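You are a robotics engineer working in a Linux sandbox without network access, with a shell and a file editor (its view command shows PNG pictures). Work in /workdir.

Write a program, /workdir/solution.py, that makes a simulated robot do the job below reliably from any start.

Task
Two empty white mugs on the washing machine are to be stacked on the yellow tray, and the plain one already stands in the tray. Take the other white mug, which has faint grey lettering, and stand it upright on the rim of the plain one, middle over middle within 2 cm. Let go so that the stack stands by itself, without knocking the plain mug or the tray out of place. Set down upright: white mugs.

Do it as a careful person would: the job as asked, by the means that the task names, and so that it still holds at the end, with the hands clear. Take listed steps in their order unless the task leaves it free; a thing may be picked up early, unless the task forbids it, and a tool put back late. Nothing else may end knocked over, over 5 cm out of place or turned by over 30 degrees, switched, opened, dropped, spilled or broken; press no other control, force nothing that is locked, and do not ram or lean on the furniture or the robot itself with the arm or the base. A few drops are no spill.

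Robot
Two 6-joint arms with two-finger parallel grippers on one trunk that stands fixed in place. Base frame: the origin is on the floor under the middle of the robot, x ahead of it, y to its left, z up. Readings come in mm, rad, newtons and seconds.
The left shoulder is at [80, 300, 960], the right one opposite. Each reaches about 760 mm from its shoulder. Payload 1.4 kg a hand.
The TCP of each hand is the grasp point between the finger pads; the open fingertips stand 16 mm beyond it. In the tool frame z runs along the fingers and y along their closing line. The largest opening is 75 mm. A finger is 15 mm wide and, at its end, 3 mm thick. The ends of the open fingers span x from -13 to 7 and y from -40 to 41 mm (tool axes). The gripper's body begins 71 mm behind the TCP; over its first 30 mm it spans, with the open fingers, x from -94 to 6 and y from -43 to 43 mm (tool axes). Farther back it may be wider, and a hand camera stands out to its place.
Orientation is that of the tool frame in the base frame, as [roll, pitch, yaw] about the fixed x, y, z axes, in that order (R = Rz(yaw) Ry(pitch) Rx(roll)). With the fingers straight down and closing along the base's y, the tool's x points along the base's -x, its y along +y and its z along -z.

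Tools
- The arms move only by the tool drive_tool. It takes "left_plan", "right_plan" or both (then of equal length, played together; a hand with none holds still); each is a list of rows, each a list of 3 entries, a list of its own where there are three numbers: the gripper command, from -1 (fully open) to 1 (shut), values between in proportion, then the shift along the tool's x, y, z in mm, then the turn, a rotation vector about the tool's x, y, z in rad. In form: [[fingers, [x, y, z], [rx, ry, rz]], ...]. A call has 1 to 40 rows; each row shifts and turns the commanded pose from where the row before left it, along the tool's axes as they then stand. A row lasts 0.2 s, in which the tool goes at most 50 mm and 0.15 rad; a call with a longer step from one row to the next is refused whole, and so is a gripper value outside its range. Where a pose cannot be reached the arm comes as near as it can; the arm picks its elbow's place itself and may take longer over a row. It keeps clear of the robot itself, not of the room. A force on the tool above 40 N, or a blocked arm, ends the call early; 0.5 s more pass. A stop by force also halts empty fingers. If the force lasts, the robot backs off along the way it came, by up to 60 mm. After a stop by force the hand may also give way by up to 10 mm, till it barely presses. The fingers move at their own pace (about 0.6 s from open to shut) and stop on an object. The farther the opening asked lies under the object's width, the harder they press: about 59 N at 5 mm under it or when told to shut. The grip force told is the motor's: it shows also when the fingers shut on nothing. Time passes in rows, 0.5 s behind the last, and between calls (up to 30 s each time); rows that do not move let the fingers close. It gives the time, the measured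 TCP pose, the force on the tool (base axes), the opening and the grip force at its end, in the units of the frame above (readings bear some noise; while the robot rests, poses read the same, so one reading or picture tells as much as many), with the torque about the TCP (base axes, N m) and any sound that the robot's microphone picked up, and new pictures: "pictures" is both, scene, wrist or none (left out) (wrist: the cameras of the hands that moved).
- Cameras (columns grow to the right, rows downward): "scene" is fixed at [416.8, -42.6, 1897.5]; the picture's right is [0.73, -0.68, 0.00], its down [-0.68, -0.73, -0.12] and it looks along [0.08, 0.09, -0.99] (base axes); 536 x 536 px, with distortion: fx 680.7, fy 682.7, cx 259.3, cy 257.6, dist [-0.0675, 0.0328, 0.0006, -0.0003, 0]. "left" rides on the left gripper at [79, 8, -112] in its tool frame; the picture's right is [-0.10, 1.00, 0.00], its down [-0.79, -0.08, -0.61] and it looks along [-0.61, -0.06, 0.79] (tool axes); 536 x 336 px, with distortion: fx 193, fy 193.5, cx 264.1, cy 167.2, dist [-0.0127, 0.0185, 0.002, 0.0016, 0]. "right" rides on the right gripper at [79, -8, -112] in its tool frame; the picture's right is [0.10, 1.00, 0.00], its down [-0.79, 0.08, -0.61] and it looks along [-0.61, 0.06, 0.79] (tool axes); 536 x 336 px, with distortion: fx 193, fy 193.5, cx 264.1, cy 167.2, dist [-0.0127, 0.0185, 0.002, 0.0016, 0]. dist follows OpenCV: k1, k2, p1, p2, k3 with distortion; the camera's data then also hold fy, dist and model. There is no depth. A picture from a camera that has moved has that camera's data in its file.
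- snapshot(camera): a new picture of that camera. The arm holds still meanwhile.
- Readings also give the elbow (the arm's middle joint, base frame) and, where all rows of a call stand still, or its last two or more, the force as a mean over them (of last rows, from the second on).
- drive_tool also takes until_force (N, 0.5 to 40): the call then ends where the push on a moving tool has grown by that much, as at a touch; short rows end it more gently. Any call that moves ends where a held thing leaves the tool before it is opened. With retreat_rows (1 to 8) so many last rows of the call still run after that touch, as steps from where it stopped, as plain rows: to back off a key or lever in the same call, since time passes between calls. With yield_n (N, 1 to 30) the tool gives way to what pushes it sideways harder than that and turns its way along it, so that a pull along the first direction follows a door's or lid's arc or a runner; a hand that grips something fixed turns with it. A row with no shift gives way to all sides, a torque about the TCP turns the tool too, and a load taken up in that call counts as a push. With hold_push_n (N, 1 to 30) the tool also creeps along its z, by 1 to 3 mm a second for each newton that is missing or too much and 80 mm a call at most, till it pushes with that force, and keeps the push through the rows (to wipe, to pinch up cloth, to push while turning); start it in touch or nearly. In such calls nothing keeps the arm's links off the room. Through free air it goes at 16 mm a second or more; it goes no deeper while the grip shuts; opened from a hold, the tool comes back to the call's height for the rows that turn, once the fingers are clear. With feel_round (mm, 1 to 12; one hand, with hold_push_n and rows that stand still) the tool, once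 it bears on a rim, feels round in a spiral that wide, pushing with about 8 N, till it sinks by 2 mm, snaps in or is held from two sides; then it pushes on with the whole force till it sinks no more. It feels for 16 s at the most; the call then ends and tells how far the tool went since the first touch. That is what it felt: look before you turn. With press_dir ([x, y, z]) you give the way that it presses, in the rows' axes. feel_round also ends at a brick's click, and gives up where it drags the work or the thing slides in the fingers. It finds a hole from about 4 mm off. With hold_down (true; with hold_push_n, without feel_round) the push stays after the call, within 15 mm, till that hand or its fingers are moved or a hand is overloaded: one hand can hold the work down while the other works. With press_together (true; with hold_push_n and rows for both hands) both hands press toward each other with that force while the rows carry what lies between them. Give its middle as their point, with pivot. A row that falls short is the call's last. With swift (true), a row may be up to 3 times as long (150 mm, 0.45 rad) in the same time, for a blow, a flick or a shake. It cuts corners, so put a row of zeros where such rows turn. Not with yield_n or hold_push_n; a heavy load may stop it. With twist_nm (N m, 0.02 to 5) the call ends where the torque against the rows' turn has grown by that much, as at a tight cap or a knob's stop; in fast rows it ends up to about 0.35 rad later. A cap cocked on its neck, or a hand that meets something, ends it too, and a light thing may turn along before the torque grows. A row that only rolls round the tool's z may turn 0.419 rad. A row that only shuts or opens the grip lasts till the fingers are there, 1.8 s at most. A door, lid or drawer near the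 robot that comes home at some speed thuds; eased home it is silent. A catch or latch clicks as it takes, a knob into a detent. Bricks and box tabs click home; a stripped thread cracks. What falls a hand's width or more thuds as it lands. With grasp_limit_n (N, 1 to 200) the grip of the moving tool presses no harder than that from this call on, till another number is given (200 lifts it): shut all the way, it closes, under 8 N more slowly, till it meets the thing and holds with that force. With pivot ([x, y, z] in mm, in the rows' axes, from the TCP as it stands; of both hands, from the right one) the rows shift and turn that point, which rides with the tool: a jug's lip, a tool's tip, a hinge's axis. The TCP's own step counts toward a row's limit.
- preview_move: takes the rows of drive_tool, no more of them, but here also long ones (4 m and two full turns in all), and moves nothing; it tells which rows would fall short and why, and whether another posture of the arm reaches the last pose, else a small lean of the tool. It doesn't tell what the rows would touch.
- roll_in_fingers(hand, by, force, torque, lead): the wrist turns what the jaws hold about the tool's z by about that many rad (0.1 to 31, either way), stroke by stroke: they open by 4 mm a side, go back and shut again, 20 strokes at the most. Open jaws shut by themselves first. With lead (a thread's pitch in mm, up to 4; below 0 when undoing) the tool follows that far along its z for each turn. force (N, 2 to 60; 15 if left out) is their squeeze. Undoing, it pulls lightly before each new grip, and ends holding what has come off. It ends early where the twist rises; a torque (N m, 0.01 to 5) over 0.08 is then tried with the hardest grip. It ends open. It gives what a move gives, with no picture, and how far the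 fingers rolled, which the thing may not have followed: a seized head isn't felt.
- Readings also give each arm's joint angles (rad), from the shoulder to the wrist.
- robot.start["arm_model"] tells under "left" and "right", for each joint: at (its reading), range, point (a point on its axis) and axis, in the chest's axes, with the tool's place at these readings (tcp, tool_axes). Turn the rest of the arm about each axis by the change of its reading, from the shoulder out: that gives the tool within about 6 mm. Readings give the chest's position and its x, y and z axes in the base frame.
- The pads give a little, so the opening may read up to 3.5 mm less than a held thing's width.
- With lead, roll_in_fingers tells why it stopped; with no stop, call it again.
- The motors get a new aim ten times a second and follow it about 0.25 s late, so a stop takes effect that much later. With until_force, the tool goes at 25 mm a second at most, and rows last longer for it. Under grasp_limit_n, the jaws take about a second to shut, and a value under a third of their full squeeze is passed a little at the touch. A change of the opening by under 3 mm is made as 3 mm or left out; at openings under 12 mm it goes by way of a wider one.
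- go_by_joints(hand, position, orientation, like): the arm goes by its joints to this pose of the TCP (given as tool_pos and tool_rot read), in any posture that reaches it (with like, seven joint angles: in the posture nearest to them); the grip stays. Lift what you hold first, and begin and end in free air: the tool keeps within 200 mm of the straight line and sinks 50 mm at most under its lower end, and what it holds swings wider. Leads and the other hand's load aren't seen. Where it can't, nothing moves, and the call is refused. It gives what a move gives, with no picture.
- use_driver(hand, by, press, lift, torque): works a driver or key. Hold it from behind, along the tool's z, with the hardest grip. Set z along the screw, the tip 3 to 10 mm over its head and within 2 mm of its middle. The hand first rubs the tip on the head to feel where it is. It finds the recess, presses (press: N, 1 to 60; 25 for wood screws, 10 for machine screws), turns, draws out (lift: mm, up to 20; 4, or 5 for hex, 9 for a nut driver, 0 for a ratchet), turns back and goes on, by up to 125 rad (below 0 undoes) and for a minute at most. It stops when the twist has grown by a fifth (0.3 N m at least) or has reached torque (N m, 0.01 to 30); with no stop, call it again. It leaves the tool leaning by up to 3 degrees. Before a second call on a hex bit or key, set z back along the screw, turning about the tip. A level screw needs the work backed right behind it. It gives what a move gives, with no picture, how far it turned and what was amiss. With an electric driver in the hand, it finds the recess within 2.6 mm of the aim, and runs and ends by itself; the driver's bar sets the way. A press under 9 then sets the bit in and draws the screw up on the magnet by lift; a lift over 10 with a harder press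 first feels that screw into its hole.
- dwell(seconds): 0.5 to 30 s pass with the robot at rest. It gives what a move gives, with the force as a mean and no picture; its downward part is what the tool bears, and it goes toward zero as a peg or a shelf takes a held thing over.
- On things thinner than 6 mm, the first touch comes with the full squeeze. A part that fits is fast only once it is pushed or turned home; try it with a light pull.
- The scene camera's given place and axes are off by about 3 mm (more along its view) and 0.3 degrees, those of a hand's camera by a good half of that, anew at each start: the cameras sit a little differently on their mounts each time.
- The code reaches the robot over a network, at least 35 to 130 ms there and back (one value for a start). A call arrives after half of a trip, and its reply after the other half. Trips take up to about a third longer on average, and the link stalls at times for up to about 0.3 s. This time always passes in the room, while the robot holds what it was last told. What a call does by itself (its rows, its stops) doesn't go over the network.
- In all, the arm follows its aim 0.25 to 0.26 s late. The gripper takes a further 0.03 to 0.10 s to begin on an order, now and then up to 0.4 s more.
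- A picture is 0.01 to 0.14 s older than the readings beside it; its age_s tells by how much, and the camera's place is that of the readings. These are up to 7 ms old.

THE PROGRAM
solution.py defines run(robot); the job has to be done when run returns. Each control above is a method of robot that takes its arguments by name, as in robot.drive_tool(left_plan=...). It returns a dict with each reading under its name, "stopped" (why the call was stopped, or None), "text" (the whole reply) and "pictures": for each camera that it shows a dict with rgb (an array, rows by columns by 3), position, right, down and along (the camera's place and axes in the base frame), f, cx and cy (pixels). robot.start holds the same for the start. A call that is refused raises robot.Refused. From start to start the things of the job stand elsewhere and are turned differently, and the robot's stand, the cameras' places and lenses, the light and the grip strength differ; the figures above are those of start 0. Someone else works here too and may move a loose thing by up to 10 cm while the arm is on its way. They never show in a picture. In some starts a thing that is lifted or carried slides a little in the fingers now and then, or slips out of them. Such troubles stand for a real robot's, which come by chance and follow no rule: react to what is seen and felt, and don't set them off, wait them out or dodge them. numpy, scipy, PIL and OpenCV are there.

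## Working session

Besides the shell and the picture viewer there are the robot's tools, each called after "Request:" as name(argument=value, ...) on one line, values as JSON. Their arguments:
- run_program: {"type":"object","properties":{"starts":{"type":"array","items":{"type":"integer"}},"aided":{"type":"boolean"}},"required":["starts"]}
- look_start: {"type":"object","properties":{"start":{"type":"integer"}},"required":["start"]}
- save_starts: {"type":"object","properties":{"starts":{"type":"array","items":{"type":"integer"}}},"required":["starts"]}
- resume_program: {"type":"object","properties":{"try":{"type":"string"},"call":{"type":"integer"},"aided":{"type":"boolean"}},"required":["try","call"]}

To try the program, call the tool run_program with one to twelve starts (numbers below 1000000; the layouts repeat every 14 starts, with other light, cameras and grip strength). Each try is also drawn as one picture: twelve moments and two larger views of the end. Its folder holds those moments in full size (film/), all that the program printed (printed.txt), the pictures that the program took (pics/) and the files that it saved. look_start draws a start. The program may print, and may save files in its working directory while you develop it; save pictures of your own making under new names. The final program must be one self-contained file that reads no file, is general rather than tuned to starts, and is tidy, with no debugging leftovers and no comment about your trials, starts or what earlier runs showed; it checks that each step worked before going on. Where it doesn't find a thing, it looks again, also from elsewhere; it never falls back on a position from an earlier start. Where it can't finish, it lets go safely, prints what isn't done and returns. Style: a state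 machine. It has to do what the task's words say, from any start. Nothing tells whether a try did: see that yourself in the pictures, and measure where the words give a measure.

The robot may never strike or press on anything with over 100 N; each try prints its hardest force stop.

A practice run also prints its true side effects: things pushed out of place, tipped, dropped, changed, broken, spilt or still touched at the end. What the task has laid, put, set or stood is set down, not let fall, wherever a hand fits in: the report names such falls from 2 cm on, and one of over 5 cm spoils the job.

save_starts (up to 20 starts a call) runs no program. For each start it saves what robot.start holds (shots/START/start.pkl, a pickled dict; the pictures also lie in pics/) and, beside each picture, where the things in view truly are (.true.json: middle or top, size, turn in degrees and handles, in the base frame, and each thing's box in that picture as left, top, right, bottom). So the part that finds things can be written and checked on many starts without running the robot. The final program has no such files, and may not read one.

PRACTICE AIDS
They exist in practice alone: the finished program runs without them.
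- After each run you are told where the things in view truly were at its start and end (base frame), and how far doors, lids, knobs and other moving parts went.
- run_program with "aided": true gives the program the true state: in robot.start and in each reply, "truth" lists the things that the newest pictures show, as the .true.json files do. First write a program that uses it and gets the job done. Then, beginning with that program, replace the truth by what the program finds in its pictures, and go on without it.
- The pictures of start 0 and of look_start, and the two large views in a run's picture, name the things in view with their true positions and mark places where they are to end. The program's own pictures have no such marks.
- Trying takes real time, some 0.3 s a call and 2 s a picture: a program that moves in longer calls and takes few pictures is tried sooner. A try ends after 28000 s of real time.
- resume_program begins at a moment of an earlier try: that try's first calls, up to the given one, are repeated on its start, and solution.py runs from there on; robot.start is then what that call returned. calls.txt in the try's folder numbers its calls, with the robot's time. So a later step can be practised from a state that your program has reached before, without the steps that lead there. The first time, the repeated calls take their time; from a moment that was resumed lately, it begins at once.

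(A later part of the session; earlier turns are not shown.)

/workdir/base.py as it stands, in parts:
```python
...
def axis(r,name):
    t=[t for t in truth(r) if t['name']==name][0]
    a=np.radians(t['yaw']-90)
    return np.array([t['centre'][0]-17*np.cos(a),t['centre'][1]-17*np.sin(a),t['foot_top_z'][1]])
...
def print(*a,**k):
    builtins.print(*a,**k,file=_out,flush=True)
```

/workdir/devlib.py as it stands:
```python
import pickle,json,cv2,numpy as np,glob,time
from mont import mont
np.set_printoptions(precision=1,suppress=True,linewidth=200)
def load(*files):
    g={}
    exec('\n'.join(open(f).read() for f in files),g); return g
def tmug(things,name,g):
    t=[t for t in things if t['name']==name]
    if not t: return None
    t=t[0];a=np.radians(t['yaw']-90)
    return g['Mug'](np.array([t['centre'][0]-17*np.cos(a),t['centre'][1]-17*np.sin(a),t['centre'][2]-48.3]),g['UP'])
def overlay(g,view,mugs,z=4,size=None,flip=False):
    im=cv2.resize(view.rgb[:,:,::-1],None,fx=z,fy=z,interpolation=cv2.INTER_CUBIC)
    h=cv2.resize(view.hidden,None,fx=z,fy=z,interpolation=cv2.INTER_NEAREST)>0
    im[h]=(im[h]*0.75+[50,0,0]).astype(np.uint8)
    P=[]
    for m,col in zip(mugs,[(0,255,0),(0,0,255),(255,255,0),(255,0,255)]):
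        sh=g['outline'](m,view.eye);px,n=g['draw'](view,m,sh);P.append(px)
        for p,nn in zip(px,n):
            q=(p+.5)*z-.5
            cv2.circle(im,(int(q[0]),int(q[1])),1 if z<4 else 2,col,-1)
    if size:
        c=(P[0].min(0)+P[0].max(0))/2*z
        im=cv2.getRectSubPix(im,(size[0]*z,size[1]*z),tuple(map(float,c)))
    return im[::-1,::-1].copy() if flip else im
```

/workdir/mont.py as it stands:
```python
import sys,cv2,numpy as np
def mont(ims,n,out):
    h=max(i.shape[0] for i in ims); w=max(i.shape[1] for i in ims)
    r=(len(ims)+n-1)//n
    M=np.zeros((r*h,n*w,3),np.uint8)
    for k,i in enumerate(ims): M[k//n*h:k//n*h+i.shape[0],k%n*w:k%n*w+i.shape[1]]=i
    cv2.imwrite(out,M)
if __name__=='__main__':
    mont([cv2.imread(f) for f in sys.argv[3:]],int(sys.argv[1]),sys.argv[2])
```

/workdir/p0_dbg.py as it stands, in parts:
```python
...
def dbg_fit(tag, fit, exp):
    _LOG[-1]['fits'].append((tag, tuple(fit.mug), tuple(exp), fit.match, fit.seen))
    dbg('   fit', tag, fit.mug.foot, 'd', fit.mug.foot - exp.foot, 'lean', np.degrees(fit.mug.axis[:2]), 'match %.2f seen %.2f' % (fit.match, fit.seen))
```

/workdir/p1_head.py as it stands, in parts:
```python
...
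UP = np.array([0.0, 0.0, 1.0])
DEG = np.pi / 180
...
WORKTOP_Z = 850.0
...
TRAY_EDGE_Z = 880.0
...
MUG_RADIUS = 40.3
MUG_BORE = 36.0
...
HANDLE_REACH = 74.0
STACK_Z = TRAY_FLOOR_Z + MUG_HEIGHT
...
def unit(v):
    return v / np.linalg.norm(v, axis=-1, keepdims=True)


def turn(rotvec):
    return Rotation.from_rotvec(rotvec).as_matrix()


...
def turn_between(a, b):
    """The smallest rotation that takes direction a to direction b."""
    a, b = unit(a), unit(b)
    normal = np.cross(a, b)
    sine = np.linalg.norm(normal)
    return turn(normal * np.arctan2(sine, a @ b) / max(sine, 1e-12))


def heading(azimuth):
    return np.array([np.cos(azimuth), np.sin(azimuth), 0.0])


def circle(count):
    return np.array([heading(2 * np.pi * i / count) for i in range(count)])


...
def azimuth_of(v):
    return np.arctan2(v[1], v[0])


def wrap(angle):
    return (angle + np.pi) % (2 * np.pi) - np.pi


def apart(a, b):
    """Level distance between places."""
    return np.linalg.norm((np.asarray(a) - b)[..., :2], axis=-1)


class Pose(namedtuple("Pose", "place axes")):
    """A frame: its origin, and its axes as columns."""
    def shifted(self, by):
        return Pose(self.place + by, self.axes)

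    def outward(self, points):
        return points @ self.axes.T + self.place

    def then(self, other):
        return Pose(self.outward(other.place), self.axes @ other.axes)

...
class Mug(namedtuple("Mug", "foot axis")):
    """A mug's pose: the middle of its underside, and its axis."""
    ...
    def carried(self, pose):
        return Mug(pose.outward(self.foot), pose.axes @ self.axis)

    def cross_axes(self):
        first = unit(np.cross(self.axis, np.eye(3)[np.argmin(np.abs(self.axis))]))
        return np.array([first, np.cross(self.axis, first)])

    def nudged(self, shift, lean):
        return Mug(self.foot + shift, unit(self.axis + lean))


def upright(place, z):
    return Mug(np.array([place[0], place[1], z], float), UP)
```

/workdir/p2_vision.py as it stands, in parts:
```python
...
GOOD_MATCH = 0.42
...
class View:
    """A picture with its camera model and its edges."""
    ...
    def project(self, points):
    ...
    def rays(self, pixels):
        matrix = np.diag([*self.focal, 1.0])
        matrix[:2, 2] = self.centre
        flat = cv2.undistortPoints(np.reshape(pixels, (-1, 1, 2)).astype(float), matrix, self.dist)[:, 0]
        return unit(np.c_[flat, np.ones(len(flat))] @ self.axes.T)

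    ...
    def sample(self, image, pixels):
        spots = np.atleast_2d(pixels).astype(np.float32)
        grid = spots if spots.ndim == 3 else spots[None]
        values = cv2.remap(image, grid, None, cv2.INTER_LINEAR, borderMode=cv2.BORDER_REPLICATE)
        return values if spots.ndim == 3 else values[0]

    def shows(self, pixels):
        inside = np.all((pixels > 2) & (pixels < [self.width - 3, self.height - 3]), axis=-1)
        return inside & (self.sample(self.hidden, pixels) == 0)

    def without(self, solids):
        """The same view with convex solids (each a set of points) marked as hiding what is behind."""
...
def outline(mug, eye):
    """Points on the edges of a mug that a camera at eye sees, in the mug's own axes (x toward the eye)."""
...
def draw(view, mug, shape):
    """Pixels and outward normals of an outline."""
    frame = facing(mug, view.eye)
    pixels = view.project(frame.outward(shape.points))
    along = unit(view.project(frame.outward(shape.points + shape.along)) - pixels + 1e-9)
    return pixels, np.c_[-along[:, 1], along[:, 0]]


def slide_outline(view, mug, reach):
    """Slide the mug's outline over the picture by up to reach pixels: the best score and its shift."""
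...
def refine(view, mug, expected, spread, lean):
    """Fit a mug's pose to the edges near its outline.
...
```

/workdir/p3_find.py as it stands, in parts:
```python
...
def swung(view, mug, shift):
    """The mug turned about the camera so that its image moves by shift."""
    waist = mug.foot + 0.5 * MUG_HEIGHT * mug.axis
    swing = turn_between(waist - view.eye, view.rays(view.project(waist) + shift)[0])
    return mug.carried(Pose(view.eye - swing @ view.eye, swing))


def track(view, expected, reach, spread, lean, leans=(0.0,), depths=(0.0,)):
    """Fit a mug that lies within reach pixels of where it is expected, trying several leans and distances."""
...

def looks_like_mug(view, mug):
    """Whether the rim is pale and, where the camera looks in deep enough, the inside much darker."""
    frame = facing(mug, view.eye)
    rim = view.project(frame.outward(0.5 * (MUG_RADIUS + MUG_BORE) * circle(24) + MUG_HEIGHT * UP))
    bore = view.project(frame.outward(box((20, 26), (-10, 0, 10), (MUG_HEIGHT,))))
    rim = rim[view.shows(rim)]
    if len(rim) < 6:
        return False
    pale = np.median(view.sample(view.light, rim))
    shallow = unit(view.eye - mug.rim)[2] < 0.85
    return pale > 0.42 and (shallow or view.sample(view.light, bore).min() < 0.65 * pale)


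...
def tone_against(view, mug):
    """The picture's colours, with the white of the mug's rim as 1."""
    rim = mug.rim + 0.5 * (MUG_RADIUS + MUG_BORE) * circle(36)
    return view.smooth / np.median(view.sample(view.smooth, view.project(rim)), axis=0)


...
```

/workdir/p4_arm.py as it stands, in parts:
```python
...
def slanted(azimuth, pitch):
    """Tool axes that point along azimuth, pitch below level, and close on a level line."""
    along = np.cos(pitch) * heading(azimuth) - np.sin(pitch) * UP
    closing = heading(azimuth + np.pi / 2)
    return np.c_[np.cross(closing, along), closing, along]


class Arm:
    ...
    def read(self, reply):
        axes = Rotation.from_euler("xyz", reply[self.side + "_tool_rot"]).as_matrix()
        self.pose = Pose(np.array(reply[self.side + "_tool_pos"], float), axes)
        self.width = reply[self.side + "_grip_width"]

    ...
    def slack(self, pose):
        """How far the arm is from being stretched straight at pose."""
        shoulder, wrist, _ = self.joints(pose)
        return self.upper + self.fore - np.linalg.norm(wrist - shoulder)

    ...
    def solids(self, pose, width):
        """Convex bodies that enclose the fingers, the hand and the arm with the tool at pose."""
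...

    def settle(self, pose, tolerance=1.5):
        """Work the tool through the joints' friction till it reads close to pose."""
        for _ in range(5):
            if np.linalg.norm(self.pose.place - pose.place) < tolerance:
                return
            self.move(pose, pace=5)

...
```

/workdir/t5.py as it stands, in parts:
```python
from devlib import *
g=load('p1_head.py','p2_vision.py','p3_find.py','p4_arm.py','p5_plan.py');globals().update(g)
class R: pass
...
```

View /workdir/m1.png

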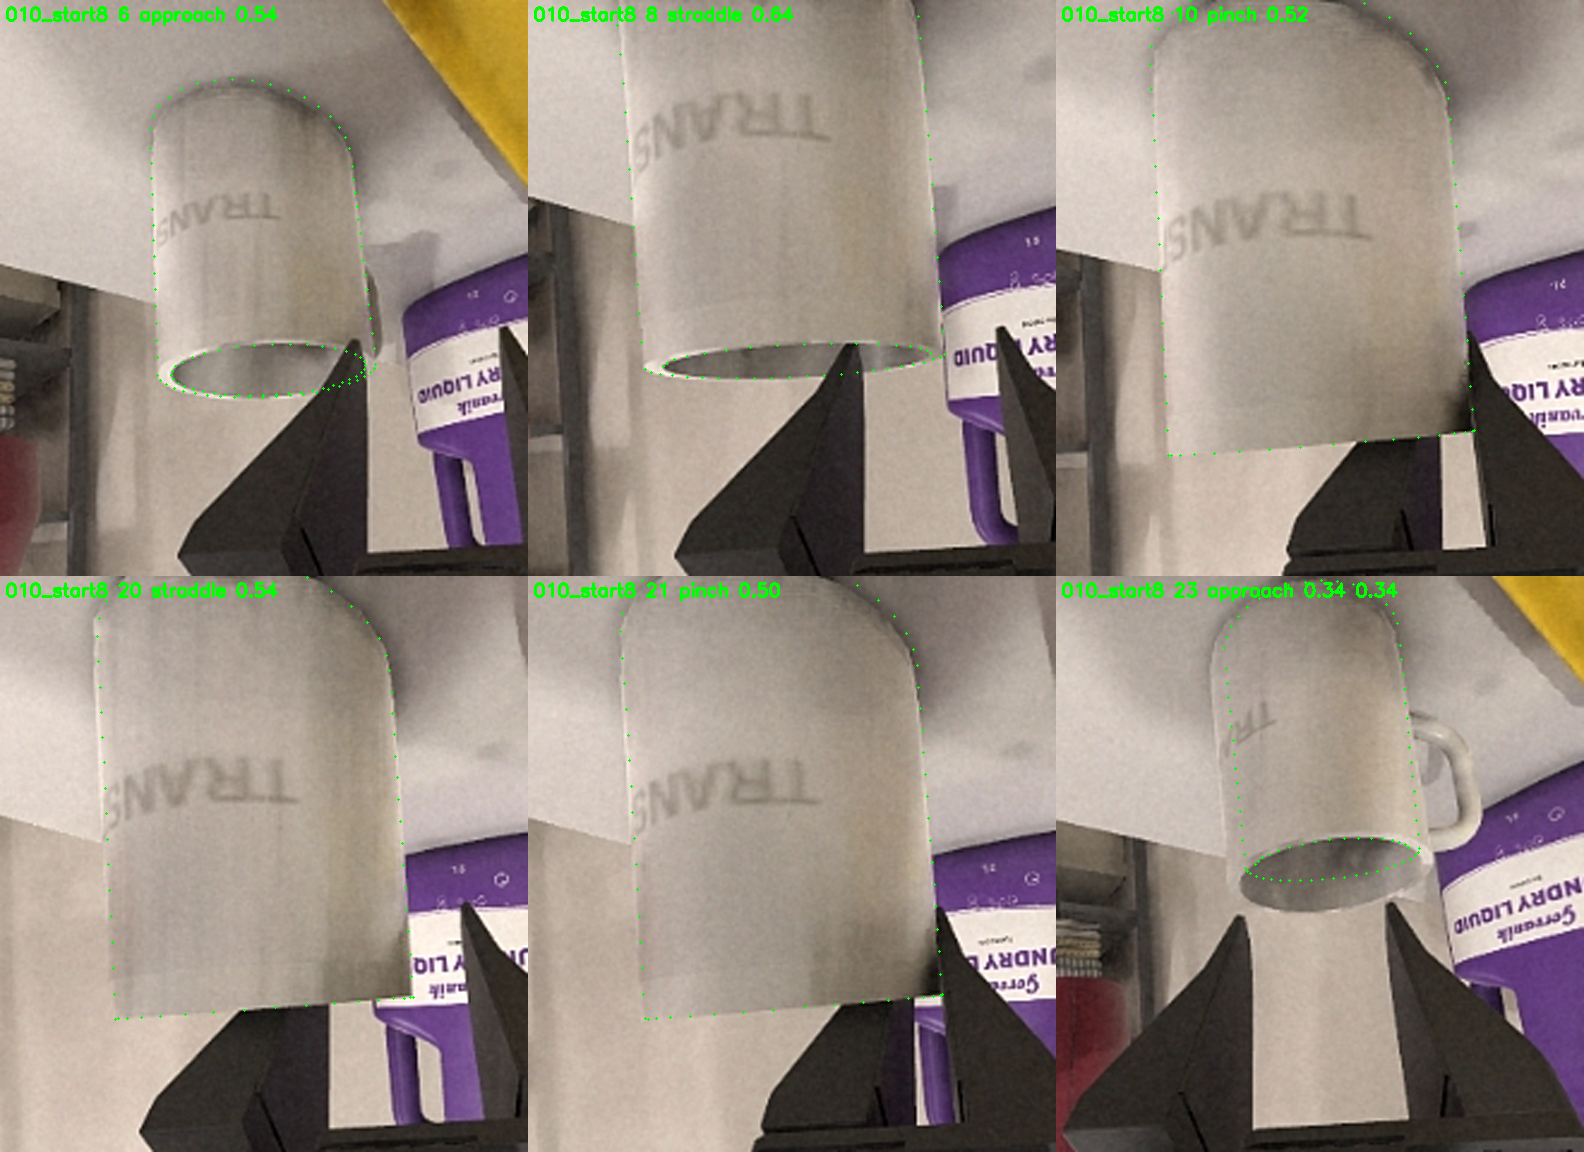

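```bash
cd /workdir && cat > li.py <<'E'
import sys,glob,re
import numpy as np
def nums(s): return [float(x) for x in re.findall(r'-?\d+\.?\d*',s)]
for d in sorted(sum([glob.glob('runs/%s*'%a) for a in sys.argv[1:]],[])):
    try: L=open(d+'/out.txt').read().split('\n')
    except: continue
    plan=None;row=None;st=None
    def flush():
        global row
        if row: print(d[5:],row)
        row=None
    for l in L:
        if l.startswith('STATE'): 
            st=l.split()[1]
            if st=='pinch': flush(); row='%-26s'%plan
            if st in('release','withdraw'): flush()
        if l.startswith('   plan'):
            m=re.search(r'(left|right) (-?1) \[ *(\S+)',l); plan='%s %s p%s %s'%(m[1][0],m[2],m[3],'stack' if '951' in l else 'relay')
        if row is None: continue
        if l.startswith('   mv'): w=re.search(r' w (\S+)',l)[1]; 
        if l.startswith('   held'):
            n=nums(l); row+=' |%s w%s d%.0f a%.0f,%.0f'%(st[:2],w,n[-1],n[3],n[4])
        if l.startswith('SETBACK'): row+=' !!'+l[8:50]
    flush()
E
python3 li.py 00 01 | cut -c1-230; cat runs/010_start8/printed.txt | tail -20; grep -n -i "grip" runs/010_start8/calls.txt | head -3; head -30 runs/010_start8/calls.txt | cut -c1-200
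```

```text
005_start2 None                       |pi w9.8 d-31 a-48,-1 |li w9.8 d-31 a-48,-1 |ca w9.8 d-31 a-48,-1 |al w9.8 d-31 a-48,-1 |al w9.8 d-31 a-48,-1 |al w9.8 d-30 a-48,-1 |al w9.8 d-31 a-48,-1 |al w9.8 d-30 a-48,-1 |al w9.8 d-31 a-
005_start3 None                       |pi w12.9 d-36 a-44,3
009_start0 l 1 p33. stack             |pi w6.9 d8 a-2,2 |li w6.9 d8 a-2,2 |ca w6.9 d8 a-2,2 |al w6.9 d8 a-2,2 |al w6.9 d8 a-4,3 |lo w6.9 d8 a-2,2
009_start1 r -1 p56. relay            |pi w5.1 d22 a0,-3 |li w5.1 d22 a-1,-3 |al w5.1 d22 a-1,-3 |al w5.1 d22 a-1,-3
009_start1 l 1 p39. stack             |pi w6.7 d11 a-4,3 |li w6.7 d10 a0,0 |ca w6.7 d10 a-0,1 |al w6.7 d11 a-3,1 |al w6.7 d11 a-3,0 |lo w6.7 d11 a-2,0
009_start3 l 1 p39. stack             |pi w7.6 d11 a-0,0 |li w7.6 d13 a-3,1 |ca w7.3 d12 a-2,0 |al w7.3 d12 a-1,0 |al w7.3 d13 a-3,0 |lo w7.3 d11 a-0,-1
009_start4 l 1 p56. stack             |pi w5.3 d19 a0,2 |li w5.3 d18 a-0,3 |ca w5.3 d19 a0,2 |al w5.3 d19 a-0,2 |al w5.1 d19 a-0,2 |lo w5.1 d20 a0,2
009_start5 l 1 p36. stack             |pi w8.9 d10 a0,-1 |li w1.7 d-10 a5,1 !!the mug slid too far in the fingers as it  |al w1.2 d-10 a5,-1
009_start5 r -1 p56. relay            |pi w6.2 d21 a-0,-2 |li w6.2 d21 a-1,-2 |al w6.2 d21 a-1,-2 |al w6.2 d20 a0,-2
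009_start5 l 1 p46. stack             |pi w7.7 d15 a-0,1 |li w7.7 d15 a-1,0 |ca w6.2 d11 a-5,1 |al w5.3 d9 a-8,2 |al w5.3 d9 a-8,1 |lo w5.3 d8 a-7,1
010_start10 l 1 p39. stack             |pi w5.8 d11 a-2,2 |li w5.8 d12 a-0,1 |ca w5.8 d11 a-3,2 |al w5.8 d12 a-4,2 |al w5.8 d10 a0,2 |lo w5.8 d10 a1,2
010_start11 l 1 p36. stack             |pi w7.1 d10 a-1,1 |li w7.1 d10 a-1,1 |ca w7.1 d10 a-2,1 |al w7.1 d11 a-2,1 |al w7.1 d10 a-1,1 |lo w6.9 d10 a-1,1
010_start12 l 1 p50. stack             |pi w7.5 d19 a-1,1 |li w7.5 d19 a-1,0 |ca w6.5 d18 a-6,2 |al w6.5 d19 a-6,2 |al w6.1 d19 a-6,2 |lo w6.1 d18 a-5,1
010_start13 l 1 p50. stack             |pi w6.6 d21 a-1,2 |li w6.6 d20 a-1,3 |ca w6.6 d20 a-2,3 |al w5.9 d19 a-5,2 |al w5.9 d19 a-5,2 |lo w5.9 d19 a-4,2
010_start2 r -1 p56. relay            |pi w5.7 d22 a-0,-2 |li w5.7 d23 a0,-2 |al w5.7 d23 a-0,-2 |al w5.7 d22 a-0,-2
010_start2 l 1 p50. stack             |pi w7.3 d20 a-1,1 |li w6.6 d20 a-2,3 |ca w6.6 d20 a-3,3 |al w6.6 d21 a-4,2 |al w6.6 d21 a-4,3 |lo w6.6 d20 a-4,3
010_start6 r -1 p30. stack            |pi w7.0 d5 a1,-1 |li w7.0 d5 a1,-0 |ca w7.0 d5 a2,0 |al w7.0 d5 a0,-1 |al w7.0 d4 a0,-1 |lo w6.7 d4 a1,-1
010_start7 l 1 p46. stack             |pi w7.0 d16 a-0,1 |li w7.0 d16 a-1,2 |ca w7.0 d17 a-1,2 |al w7.0 d17 a-1,1 |al w7.0 d16 a-1,2 |lo w7.0 d17 a-1,2
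010_start8 l 1 p39. stack             |pi w9.6 d15 a-1,0 !!the mug slid too far in the fingers as it  |al w5.9 d11 a-15,2 |al w5.9 d8 a-15,2
010_start8 l 1 p39. stack             |pi w8.6 d11 a-0,0 !!the arm halted (stopped in row 8 (left han
010_start9 l 1 p36. stack             |pi w9.0 d10 a-1,1 |li w8.7 d10 a-1,-0 |ca w8.7 d11 a-1,-0 |al w8.7 d14 a-6,0 |al w8.7 d10 a-2,-0 |lo w8.7 d11 a-3,0
Setback: the fingers did not come to lie about the mug's wall
Setback: the mug slid too far in the fingers as it was lifted
Setback: the arm halted (stopped in row 1 (left hand): the force on the tool passed its limit at 40 N (the readings are from after the stop); the commanded pose is now the measured one)
Setback: the arm halted (stopped in row 8 (left hand): the held thing left the tool; the commanded pose is now the measured one)
Setback: the mug is no longer where it was seen
Setback: the mug is no longer where it was seen
Setback: the mug is no longer where it was seen
Setback: the mug is no longer where it was seen
Setback: the mug is no longer where it was seen
Not done: the lettered mug does not stand on the middle of the plain one. Last setback: the mug is no longer where it was seen.
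1 1.8 s drive_tool
2 3.6 s drive_tool
3 3.6 s snapshot
4 8.8 s drive_tool
5 8.9 s snapshot
6 10.9 s drive_tool
7 12.1 s drive_tool
8 12.1 s snapshot
9 14.4 s drive_tool
10 14.5 s snapshot
11 16.3 s drive_tool
12 17.4 s drive_tool
13 18.6 s drive_tool
14 19.6 s drive_tool
15 20.6 s drive_tool
16 20.7 s snapshot
17 23.4 s drive_tool
18 27.0 s drive_tool
19 27.1 s snapshot
20 32.2 s drive_tool
21 32.2 s snapshot
22 34.2 s drive_tool
23 35.8 s drive_tool
24 35.8 s snapshot
25 37.8 s drive_tool
26 37.9 s snapshot
27 39.8 s drive_tool
28 40.8 s drive_tool
29 41.8 s drive_tool
30 42.7 s drive_tool
```

```bash
cd /workdir && cat > t10.py <<'E'
from devlib import *
g=load('p1_head.py','p2_vision.py','p3_find.py');globals().update(g)
L=pickle.load(open('runs/010_start8/log.pkl','rb'))
for i in (23,25,27,29,31):
    e=L[i];v=View(e['pic']);exp=Mug(*e['fits'][0][2])
    best=None
    rng=np.random.default_rng(0)
    for k in range(150):
        gu=exp.nudged(np.array([-7,-35,40])+rng.normal(0,6,3),np.r_[np.radians([-4,7.5])+rng.normal(0,.04,2),0])
        s,sh=slide_outline(v,gu,20); gu=swung(v,gu,sh)
        f=refine(v,gu,exp,3*[60],.36)
        if best is None or f.match>best[0].match: best=(f,s)
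    f,s=best
    sight=unit(exp.foot+48*UP-v.eye)
    print(i,f.match,f.mug.foot-exp.foot,np.degrees(f.mug.axis[:2]),'slide',slide_outline(v,f.mug,3),'depth',np.linalg.norm(f.mug.foot+48*f.mug.axis-v.eye)-np.linalg.norm(exp.foot+48*UP-v.eye),'px',v.project(f.mug.foot+48*f.mug.axis)-v.project(exp.foot+48*UP))
    print('   wrong',[(round(x[3],2),round(slide_outline(v,Mug(*x[1]),3)[0],2)) for x in e['fits']])
E
python3 t10.py
```

```text
23 0.5564833085570424 [ -8.4 -37.   37.5] [-3.4  7.4] slide (np.float64(0.5570258135771632), array([0., 0.])) depth -8.212087356886343 px [-28.1  49.6]
   wrong [(np.float64(0.34), np.float64(0.33)), (np.float64(0.34), np.float64(0.32))]
25 0.5586993264325243 [ -7.6 -36.8  36.8] [-3.4  7.1] slide (np.float64(0.5585181325527248), array([0., 0.])) depth -6.593013137827825 px [-27.   49.1]
   wrong [(np.float64(0.27), np.float64(0.36)), (np.float64(0.32), np.float64(0.32))]
27 0.5287020761175432 [ -9.8 -35.9  37.7] [-3.   7.2] slide (np.float64(0.5393849788099955), array([0., 0.])) depth -9.19509011773701 px [-27.5  47.6]
   wrong [(np.float64(0.32), np.float64(0.35)), (np.float64(0.37), np.float64(0.42))]
29 0.540851983739174 [ -9.7 -35.6  37.8] [-3.2  7.4] slide (np.float64(0.5479317624032782), array([0., 0.])) depth -9.212937945230976 px [-27.5  47.5]
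   wrong [(np.float64(0.31), np.float64(0.33)), (np.float64(0.31), np.float64(0.3))]
31 0.5574298406475725 [ -8.3 -37.   37.5] [-3.3  7.4] slide (np.float64(0.5338720659319864), array([0., 0.])) depth -7.477383278411054 px [-27.8  49. ]
   wrong [(np.float64(0.33), np.float64(0.32)), (np.float64(0.32), np.float64(0.32))]
```

```bash
cd /workdir && nproc && grep -h "straddle miss" runs/009*/out.txt runs/010*/out.txt | cut -c1-110 && cat > t11.py <<'E'
# robustness of the hand search
import sys
from devlib import *
from multiprocessing import Pool
cv2.setNumThreads(1)
g=load('p1_head.py','p2_vision.py','p3_find.py');globals().update(g)
exec(open(sys.argv[1]).read())
S=[]
for d in sorted(glob.glob('runs/009*')+glob.glob('runs/010*')):
    for i,e in enumerate(pickle.load(open(d+'/log.pkl','rb'))):
        if e['cam']!='scene' and e['fits'] and e['fits'][-1][3]>.47: S.append((d,i,e))
def one(k):
    d,i,e=S[k];rng=np.random.default_rng(k)
    v=View(e['pic']);T=Mug(*e['fits'][-1][1]);P=Pose(*e['arms'][e['cam']][0]);out=[]
    kind='stand' if e['state']=='approach' else 'strad' if e['state']=='straddle' else 'held'
    for n in range(6 if kind=='stand' else 1):
        if kind=='stand':
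            c=P.place-rng.uniform(150,300)*P.axes[:,2];R=turn(unit(rng.normal(size=3))*rng.uniform(6,11)*DEG)
            E=T.carried(Pose(c-R@c+rng.normal(0,5,3),R))
        elif kind=='strad':
            c=P.place-rng.uniform(150,300)*P.axes[:,2];R=turn(unit(rng.normal(size=3))*rng.uniform(0,3)*DEG)
            E=T.carried(Pose(c-R@c+rng.normal(0,3,3),R))
        else:
            c=P.place;R=turn(P.axes@(np.array([0,1,0])*rng.choice([-1,1])*rng.uniform(8,22)+rng.normal(0,3,3))*DEG)
            E=T.carried(Pose(c-R@c+rng.normal(0,3,3),R))
        t=time.process_time();f=search(v,E,kind,P);t=time.process_time()-t
        err=np.linalg.norm(f.mug.rim-T.rim)+np.linalg.norm(f.mug.foot-T.foot)
        out.append((kind,d,i,f.match,err,t))
    return out
with Pool(8) as p: R=sum(p.map(one,range(len(S))),[])
for kind in('stand','strad','held'):
    r=[x for x in R if x[0]==kind];m=np.array([x[3:] for x in r])
    print(kind,len(r),'ok',((m[:,0]>GOOD_MATCH)&(m[:,1]<14)).sum(),'miss',(m[:,0]<=GOOD_MATCH).sum(),'false',((m[:,0]>GOOD_MATCH)&(m[:,1]>=14)).sum(),'time %.2f max %.2f'%(m[:,2].mean(),m[:,2].max()))
    print('   false:',[(x[1][5:],x[2],round(float(x[3]),2),int(x[4])) for x in r if x[3]>GOOD_MATCH and x[4]>=14][:12])
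E
cat > s_old.py <<'E'
def search(view,expected,kind,P):
    reach={'stand':44,'strad':16,'held':20}[kind];lean=.07;depth=16.
    for wider in (1, 3):
        leans = lean * np.arange(-wider, wider + 1)
        depths = depth * np.linspace(-1, 1, 5) * (wider + 1) / 2
        fit = track(view, expected, min(reach * wider, View.BORDER), 3 * [20 * wider], 0.12 * wider, leans, depths)
        if fit.match > GOOD_MATCH: break
    return fit
E
time OMP_NUM_THREADS=1 python3 t11.py s_old.py
```

```text
2
   straddle miss [ 2.6 -0.8  0.1] bias [  5.4  17.4 -25.7] [-5.3  1.7]
   straddle miss [-0.8 -0.2  0.4] bias [2.2 6.4 4.3] [2.6 1.6]
   straddle miss [ 1.7 -0.5  0.5] bias [-1.1 -4.3 -3. ] [-1.1 -2. ]
   straddle miss [ 0.9 -0.6 -2. ] bias [ 12.4   9.2 -16.3] [-3.1  1.9]
   straddle miss [0.  1.1 1. ] bias [ 1.3 -2.   1.9] [ 2.6 -1.1]
   straddle miss [-0.5  1.4  0.2] bias [-5.9  4.5  6. ] [ 2.4 -1.6]
   straddle miss [ 0.9  1.3 -1.8] bias [-4.8 -1.2 -8.5] [-2.  -1.8]
   straddle miss [-0.3  0.9  1.6] bias [-3.2  1.4  5.5] [ 2.4 -0.9]
   straddle miss [ 1.7 -4.2  0.5] bias [  2.8  18.9 -16.1] [-1.5  3.2]
   straddle miss [-0.2 -0.8 -1.2] bias [-0.9 -6.6 -2.9] [1.  0.9]
   straddle miss [ 0.5  0.9 -0.3] bias [ 5.7 -1.  -1. ] [1.7 0.7]
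   straddle miss [ 0.6  2.7 -2.2] bias [ -4.5 -16.8   7.4] [ 3.7 -4.1]
   straddle miss [-1.2 -1.3 -0. ] bias [ 3.6 -6.3  3.6] [ 4.3 -1.2]
   straddle miss [-0.4 -0.6  1.2] bias [-0.3 -7.9  1.4] [ 1.2 -0.5]
   straddle miss [0.2 3.3 0.5] bias [  9.5  -8.8 -18.7] [-2.6 -4.8]
   straddle miss [-0.9  2.4 -0.4] bias [ 2.4 -3.7 -2.8] [3.  1.5]
   straddle miss [ 1.4 -7.  -1.8] bias [  9.7  26.3 -36.5] [-3.7  6.8]
   straddle miss [ 0.3 -3.4 -4.8] bias [ 10.6  27.5 -37.3] [-4.1  7.6]
   straddle miss [-0.4 -2.  -1.4] bias [  6.8  29.3 -38.1] [-4.8  8.5]
   straddle miss [ 0.8  1.1 -0.7] bias [-7.9  1.4 -5.6] [-0.3 -0.6]
stand 150 ok 110 miss 32 false 8 time 0.77 max 2.40
   false: [('009_start0', 1, 0.48, 38), ('009_start5', 13, 0.54, 18), ('010_start10', 1, 0.52, 23), ('010_start10', 1, 0.48, 14), ('010_start8', 1, 0.52, 264), ('010_start8', 1, 0.46, 16), ('010_start8', 6, 0.46, 222), ('010_start9', 3, 0.43, 30)]
strad 59 ok 56 miss 0 false 3 time 0.39 max 0.49
   false: [('009_start5', 14, 0.6, 15), ('010_start8', 9, 0.43, 34), ('010_start9', 6, 0.47, 30)]
held 94 ok 49 miss 39 false 6 time 1.54 max 2.60
   false: [('009_start1', 11, 0.46, 19), ('010_start11', 6, 0.49, 55), ('010_start2', 27, 0.49, 25), ('010_start6', 12, 0.42, 22), ('010_start7', 10, 0.48, 24), ('010_start7', 12, 0.45, 22)]
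real	2m29.478s
user	4m45.590s
sys	0m4.694s
```

```bash
cd /workdir && sed -i 's/Pool(8)/Pool(2)/' t11.py && cat > s_new.py <<'E'
def turned(mug,pivot,twist):
    R=turn(twist);return mug.carried(Pose(pivot-R@pivot,R))
def search(view,expected,kind,P):
    if kind=='held':
        guesses=[turned(expected,P.place,a*DEG*P.axes[:,1]) for a in (0,-9,9,-18,18)]
    elif kind=='stand':
        guesses=[swung(view,expected,np.array(s,float)) for s in product((0,-44,44),repeat=2)]
    else:
        guesses=[expected]
    fits=[]
    for guess in guesses:
        fits.append(track(view,guess,26,(20,20,20),.12,(-.07,0,.07),np.linspace(-20,20,5)))
        f=fits[0]
        if f.match>.6 or (f.match>.46 and np.linalg.norm(f.mug.foot-expected.foot)<6): break
    return max(fits,key=lambda f:f.match)
E
time OMP_NUM_THREADS=1 python3 t11.py s_new.py
```

```text
stand 150 ok 144 miss 5 false 1 time 1.44 max 2.15
   false: [('009_start5', 24, 0.46, 18)]
strad 59 ok 58 miss 0 false 1 time 0.37 max 0.47
   false: [('009_start5', 14, 0.59, 15)]
held 94 ok 92 miss 0 false 2 time 1.07 max 1.34
   false: [('010_start7', 7, 0.51, 29), ('010_start7', 10, 0.5, 16)]
real	2m57.111s
user	5m41.128s
sys	0m4.447s
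```

```bash
cd /workdir && mkdir -p bak && cp p*.py bak/ && python3 - <<'E'
import re
def sub(f,a,b):
    s=open(f).read(); assert s.count(a)==1,(f,a,s.count(a)); open(f,'w').write(s.replace(a,b))

sub('p1_head.py','''    def cross_axes(self):''','''    def turned(self, pivot, rotation):
        return self.carried(Pose(pivot - rotation @ pivot, rotation))

    def cross_axes(self):''')
sub('p3_find.py','''    swing = turn_between(waist - view.eye, view.rays(view.project(waist) + shift)[0])
    return mug.carried(Pose(view.eye - swing @ view.eye, swing))
''','''    return mug.turned(view.eye, turn_between(waist - view.eye, view.rays(view.project(waist) + shift)[0]))
''')
sub('p3_find.py','''def looks_like_mug(''','''def track_near(view, guesses):
    """The mug in a hand camera's view, near the first guess or, unless that is clearly so, near another; or None."""
    fits = []
    for guess in guesses:
        fits.append(track(view, guess, 26, (20, 20, 20), 0.12, (-0.07, 0, 0.07), np.linspace(-22, 22, 5)))
        as_expected = np.linalg.norm(fits[0].mug.foot - guesses[0].foot) < 6
        if fits[0].match > (0.46 if as_expected else 0.6):
            break
    best = max(fits, key=lambda fit: fit.match)
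    dbg_fit("hand%d" % len(fits), best, guesses[0])
    return best.mug if best.match > GOOD_MATCH else None


def looks_like_mug(''')

sub('p4_arm.py','''    def settle(self, pose, tolerance=1.5):
        """Work the tool through the joints' friction till it reads close to pose."""
        for _ in range(5):
            if np.linalg.norm(self.pose.place - pose.place) < tolerance:
                return
''','''    def settle(self, pose, tolerance):
        """Work the tool through the joints' friction till it reads close to pose, in height above all."""
        for _ in range(10):
            if apart(self.pose.place, pose.place) < 2 * tolerance and abs(self.pose.place[2] - pose.place[2]) < tolerance:
                return
''')
E
cat > p5_plan.py <<'E'


# ---------------------------------------------------------------- planning

# side +1: the hand is left of the mug; pick and place are the hand's azimuths.
Grip = namedtuple("Grip", "arm side pitch pick place cost")
PITCHES = np.array([56, 50, 46, 42, 39, 36, 33, 30]) * DEG
PINCH_CHORD = 39.0  # a finger that spans more of the round wall wedges the mug out
PINCH_OPENING = 44.0
CLEARANCE = 30.0
SPARE_PITCH = 7 * DEG  # reach kept in hand for righting a mug that has slid


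def pinch_pose(mug, azimuth, side, pitch, chord=PINCH_CHORD):
    """The tool's pose for pinching a mug's wall where the wall runs along azimuth."""
    ahead = 16 * np.cos(pitch) + 7.5 * np.sin(pitch)
    depth = np.clip((chord - ahead - 7 / np.sin(pitch)) * np.tan(pitch), 3.5, 20.0)
    behind = depth / np.tan(pitch) + 7 / np.sin(pitch)
    place = (0.5 * (behind - ahead) * heading(azimuth) - depth * UP
             + side * 0.5 * (MUG_RADIUS + MUG_BORE - 2) * heading(azimuth + np.pi / 2))
    return Pose(mug.rim, turn_between(UP, mug.axis)).then(Pose(place, slanted(azimuth, pitch)))


class Planner(namedtuple("Planner", "arms scene plain handle turned failed")):
    """Chooses the next move of a mug whose handle points along handle, turned by turned since it was first seen.

    failed lists the grips that have gone wrong.
    """

    def next_move(self, mug):
        """The goal and the grip for it (None if there is none).

        The goal is the plain mug's rim, or a place on the worktop from which that is better reached.
        """
        stack = upright(self.plain.foot, STACK_Z)
        direct = self.best_grip(mug, stack, SPARE_PITCH)
        if direct and direct.pitch > 35 * DEG and not self.failures(direct.arm, direct.side):
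            return stack, direct
        onward = [(self.best_grip(spot, stack, SPARE_PITCH), spot) for spot in self.free_spots(mug)]
        better = [(grip.cost, spot) for grip, spot in onward if grip and (not direct or grip.cost < direct.cost - 4)]
        for _, spot in sorted(better, key=lambda entry: entry[0]):
            grip = self.best_grip(mug, spot, 0)
            if grip:
                return spot, grip
        return stack, direct or self.best_grip(mug, stack, 0)

    def failures(self, arm, side):
        return sum(grip.arm is arm and grip.side == side for grip in self.failed)

    def best_grip(self, mug, goal, spare):
        """The best way to take the mug to goal with one hand, or None.

        Steep pinches hold best. Beyond that, the scene camera should see the mug at goal,
        and the mug should end turned about as it was at first.
        """
        over_goal = upright(goal.foot, goal.foot[2] + CLEARANCE)
        pixels = draw(self.scene, over_goal, outline(over_goal, self.scene.eye))[0]
        grips = []
        for arm, side, pitch in product(self.arms, (1, -1), PITCHES):
            picks = [(azimuth, skew) for azimuth, skew in self.azimuths(arm, mug, side, pitch, 0)
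                     if abs(wrap(azimuth + side * np.pi / 2 - self.handle)) > 52 * DEG]
            places = self.azimuths(arm, goal, side, pitch, spare) if picks else []
            for place, place_skew in places:
                hand = arm.solids(pinch_pose(over_goal, place, side, pitch), 7)
                hidden = max(0.55 - self.scene.without(hand).shows(pixels).mean(), 0)
                for pick, pick_skew in picks:
                    twist = max(abs(wrap(self.turned + place - pick)) - 25 * DEG, 0)
                    cost = (-pitch + 0.08 * (pick_skew + place_skew) + 0.15 * twist) / DEG
                    cost += 60 * hidden + 2 * self.failures(arm, side)
                    grips.append(Grip(arm, side, pitch, pick, place, cost))
        return min(grips, key=lambda grip: grip.cost, default=None)

    def azimuths(self, arm, mug, side, pitch, spare):
        """The azimuths from which the arm reaches a mug clear of the plain one, each with its skew from the arm."""
        straight = azimuth_of(mug.foot - arm.base) + side * MUG_RADIUS / apart(mug.foot, arm.base)
        for skew in np.array([0, -10, 10, -20, 20, -30, 30]) * DEG:
            pose = pinch_pose(mug, straight + skew, side, pitch)
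            steeper = pinch_pose(mug, straight + skew, side, pitch + spare)
            parts = np.array([pose.place, pose.outward(arm.camera)])
            clear = (parts[:, 2] > STACK_Z + 40) | (apart(parts, self.plain.foot) > HANDLE_REACH + 20)
            if clear.all() and arm.slack(steeper.shifted((CLEARANCE + 5) * UP)) >= 12:
                yield straight + skew, abs(skew)

    def free_spots(self, mug):
        """Places on bare worktop to which the mug can go on a straight way toward the tray's middle or near side."""
        tone = tone_against(self.scene, mug)
        footprint = np.r_[(MUG_RADIUS + 26) * circle(24), (HANDLE_REACH + 12) * heading(self.handle) + 10 * circle(4)]
        for toward in (self.plain.foot, self.plain.foot - np.array([80.0, 0, 0])):
            for distance in np.arange(40, apart(mug.foot, toward), 20):
                spot = upright(mug.foot + distance * heading(azimuth_of(toward - mug.foot)), WORKTOP_Z)
                points = np.r_[spot.foot + footprint, spot.foot + footprint[:24] + (TRAY_EDGE_Z - WORKTOP_Z) * UP]
                colours = self.scene.sample(tone, self.scene.project(points))
                if np.any(np.ptp(colours, axis=1) > 0.3 * colours.mean(axis=1) + 0.05):
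                    break
                yield spot
E
cat t5.py
```

```text
from devlib import *
g=load('p1_head.py','p2_vision.py','p3_find.py','p4_arm.py','p5_plan.py');globals().update(g)
class R: pass
def desc(G,v,goal):
    if not G: return None
    o=upright(goal.foot,goal.foot[2]+30);px=draw(v,o,outline(o,v.eye))[0]
    seen=v.without(G.arm.solids(pinch_pose(o,G.place,G.side,G.pitch),7)).shows(px).mean()
    return '%s %+d %s cost %.0f seen %.2f'%(G.arm.side,G.side,np.degrees([G.pitch,G.pick,G.place]).round(),G.cost,seen)
for s in range(40):
    r=R();r.start=d=pickle.load(open(f'shots/{s}/start.pkl','rb'));T=json.load(open(f'shots/{s}/pics/000_scene.true.json'))['things']
    arms=[Arm(r,'left'),Arm(r,'right')]
    v=View(d['pictures']['scene']);m=upright(tmug(T,'wrapped mug blank',g).foot,850);p=upright(tmug(T,'plain mug',g).foot,854)
    t0=time.process_time()
    goal,G=plan_move(arms,v,m,0,p,0);out=[goal.foot,desc(G,v,goal),round(time.process_time()-t0,1)]
    if goal.foot[2]<900:
        t=G.place-G.pick;goal2,G=plan_move(arms,v,goal,t,p,t);out+=['->',goal2.foot,desc(G,v,goal2)]
    print(s,m.foot[:2],*out)
```

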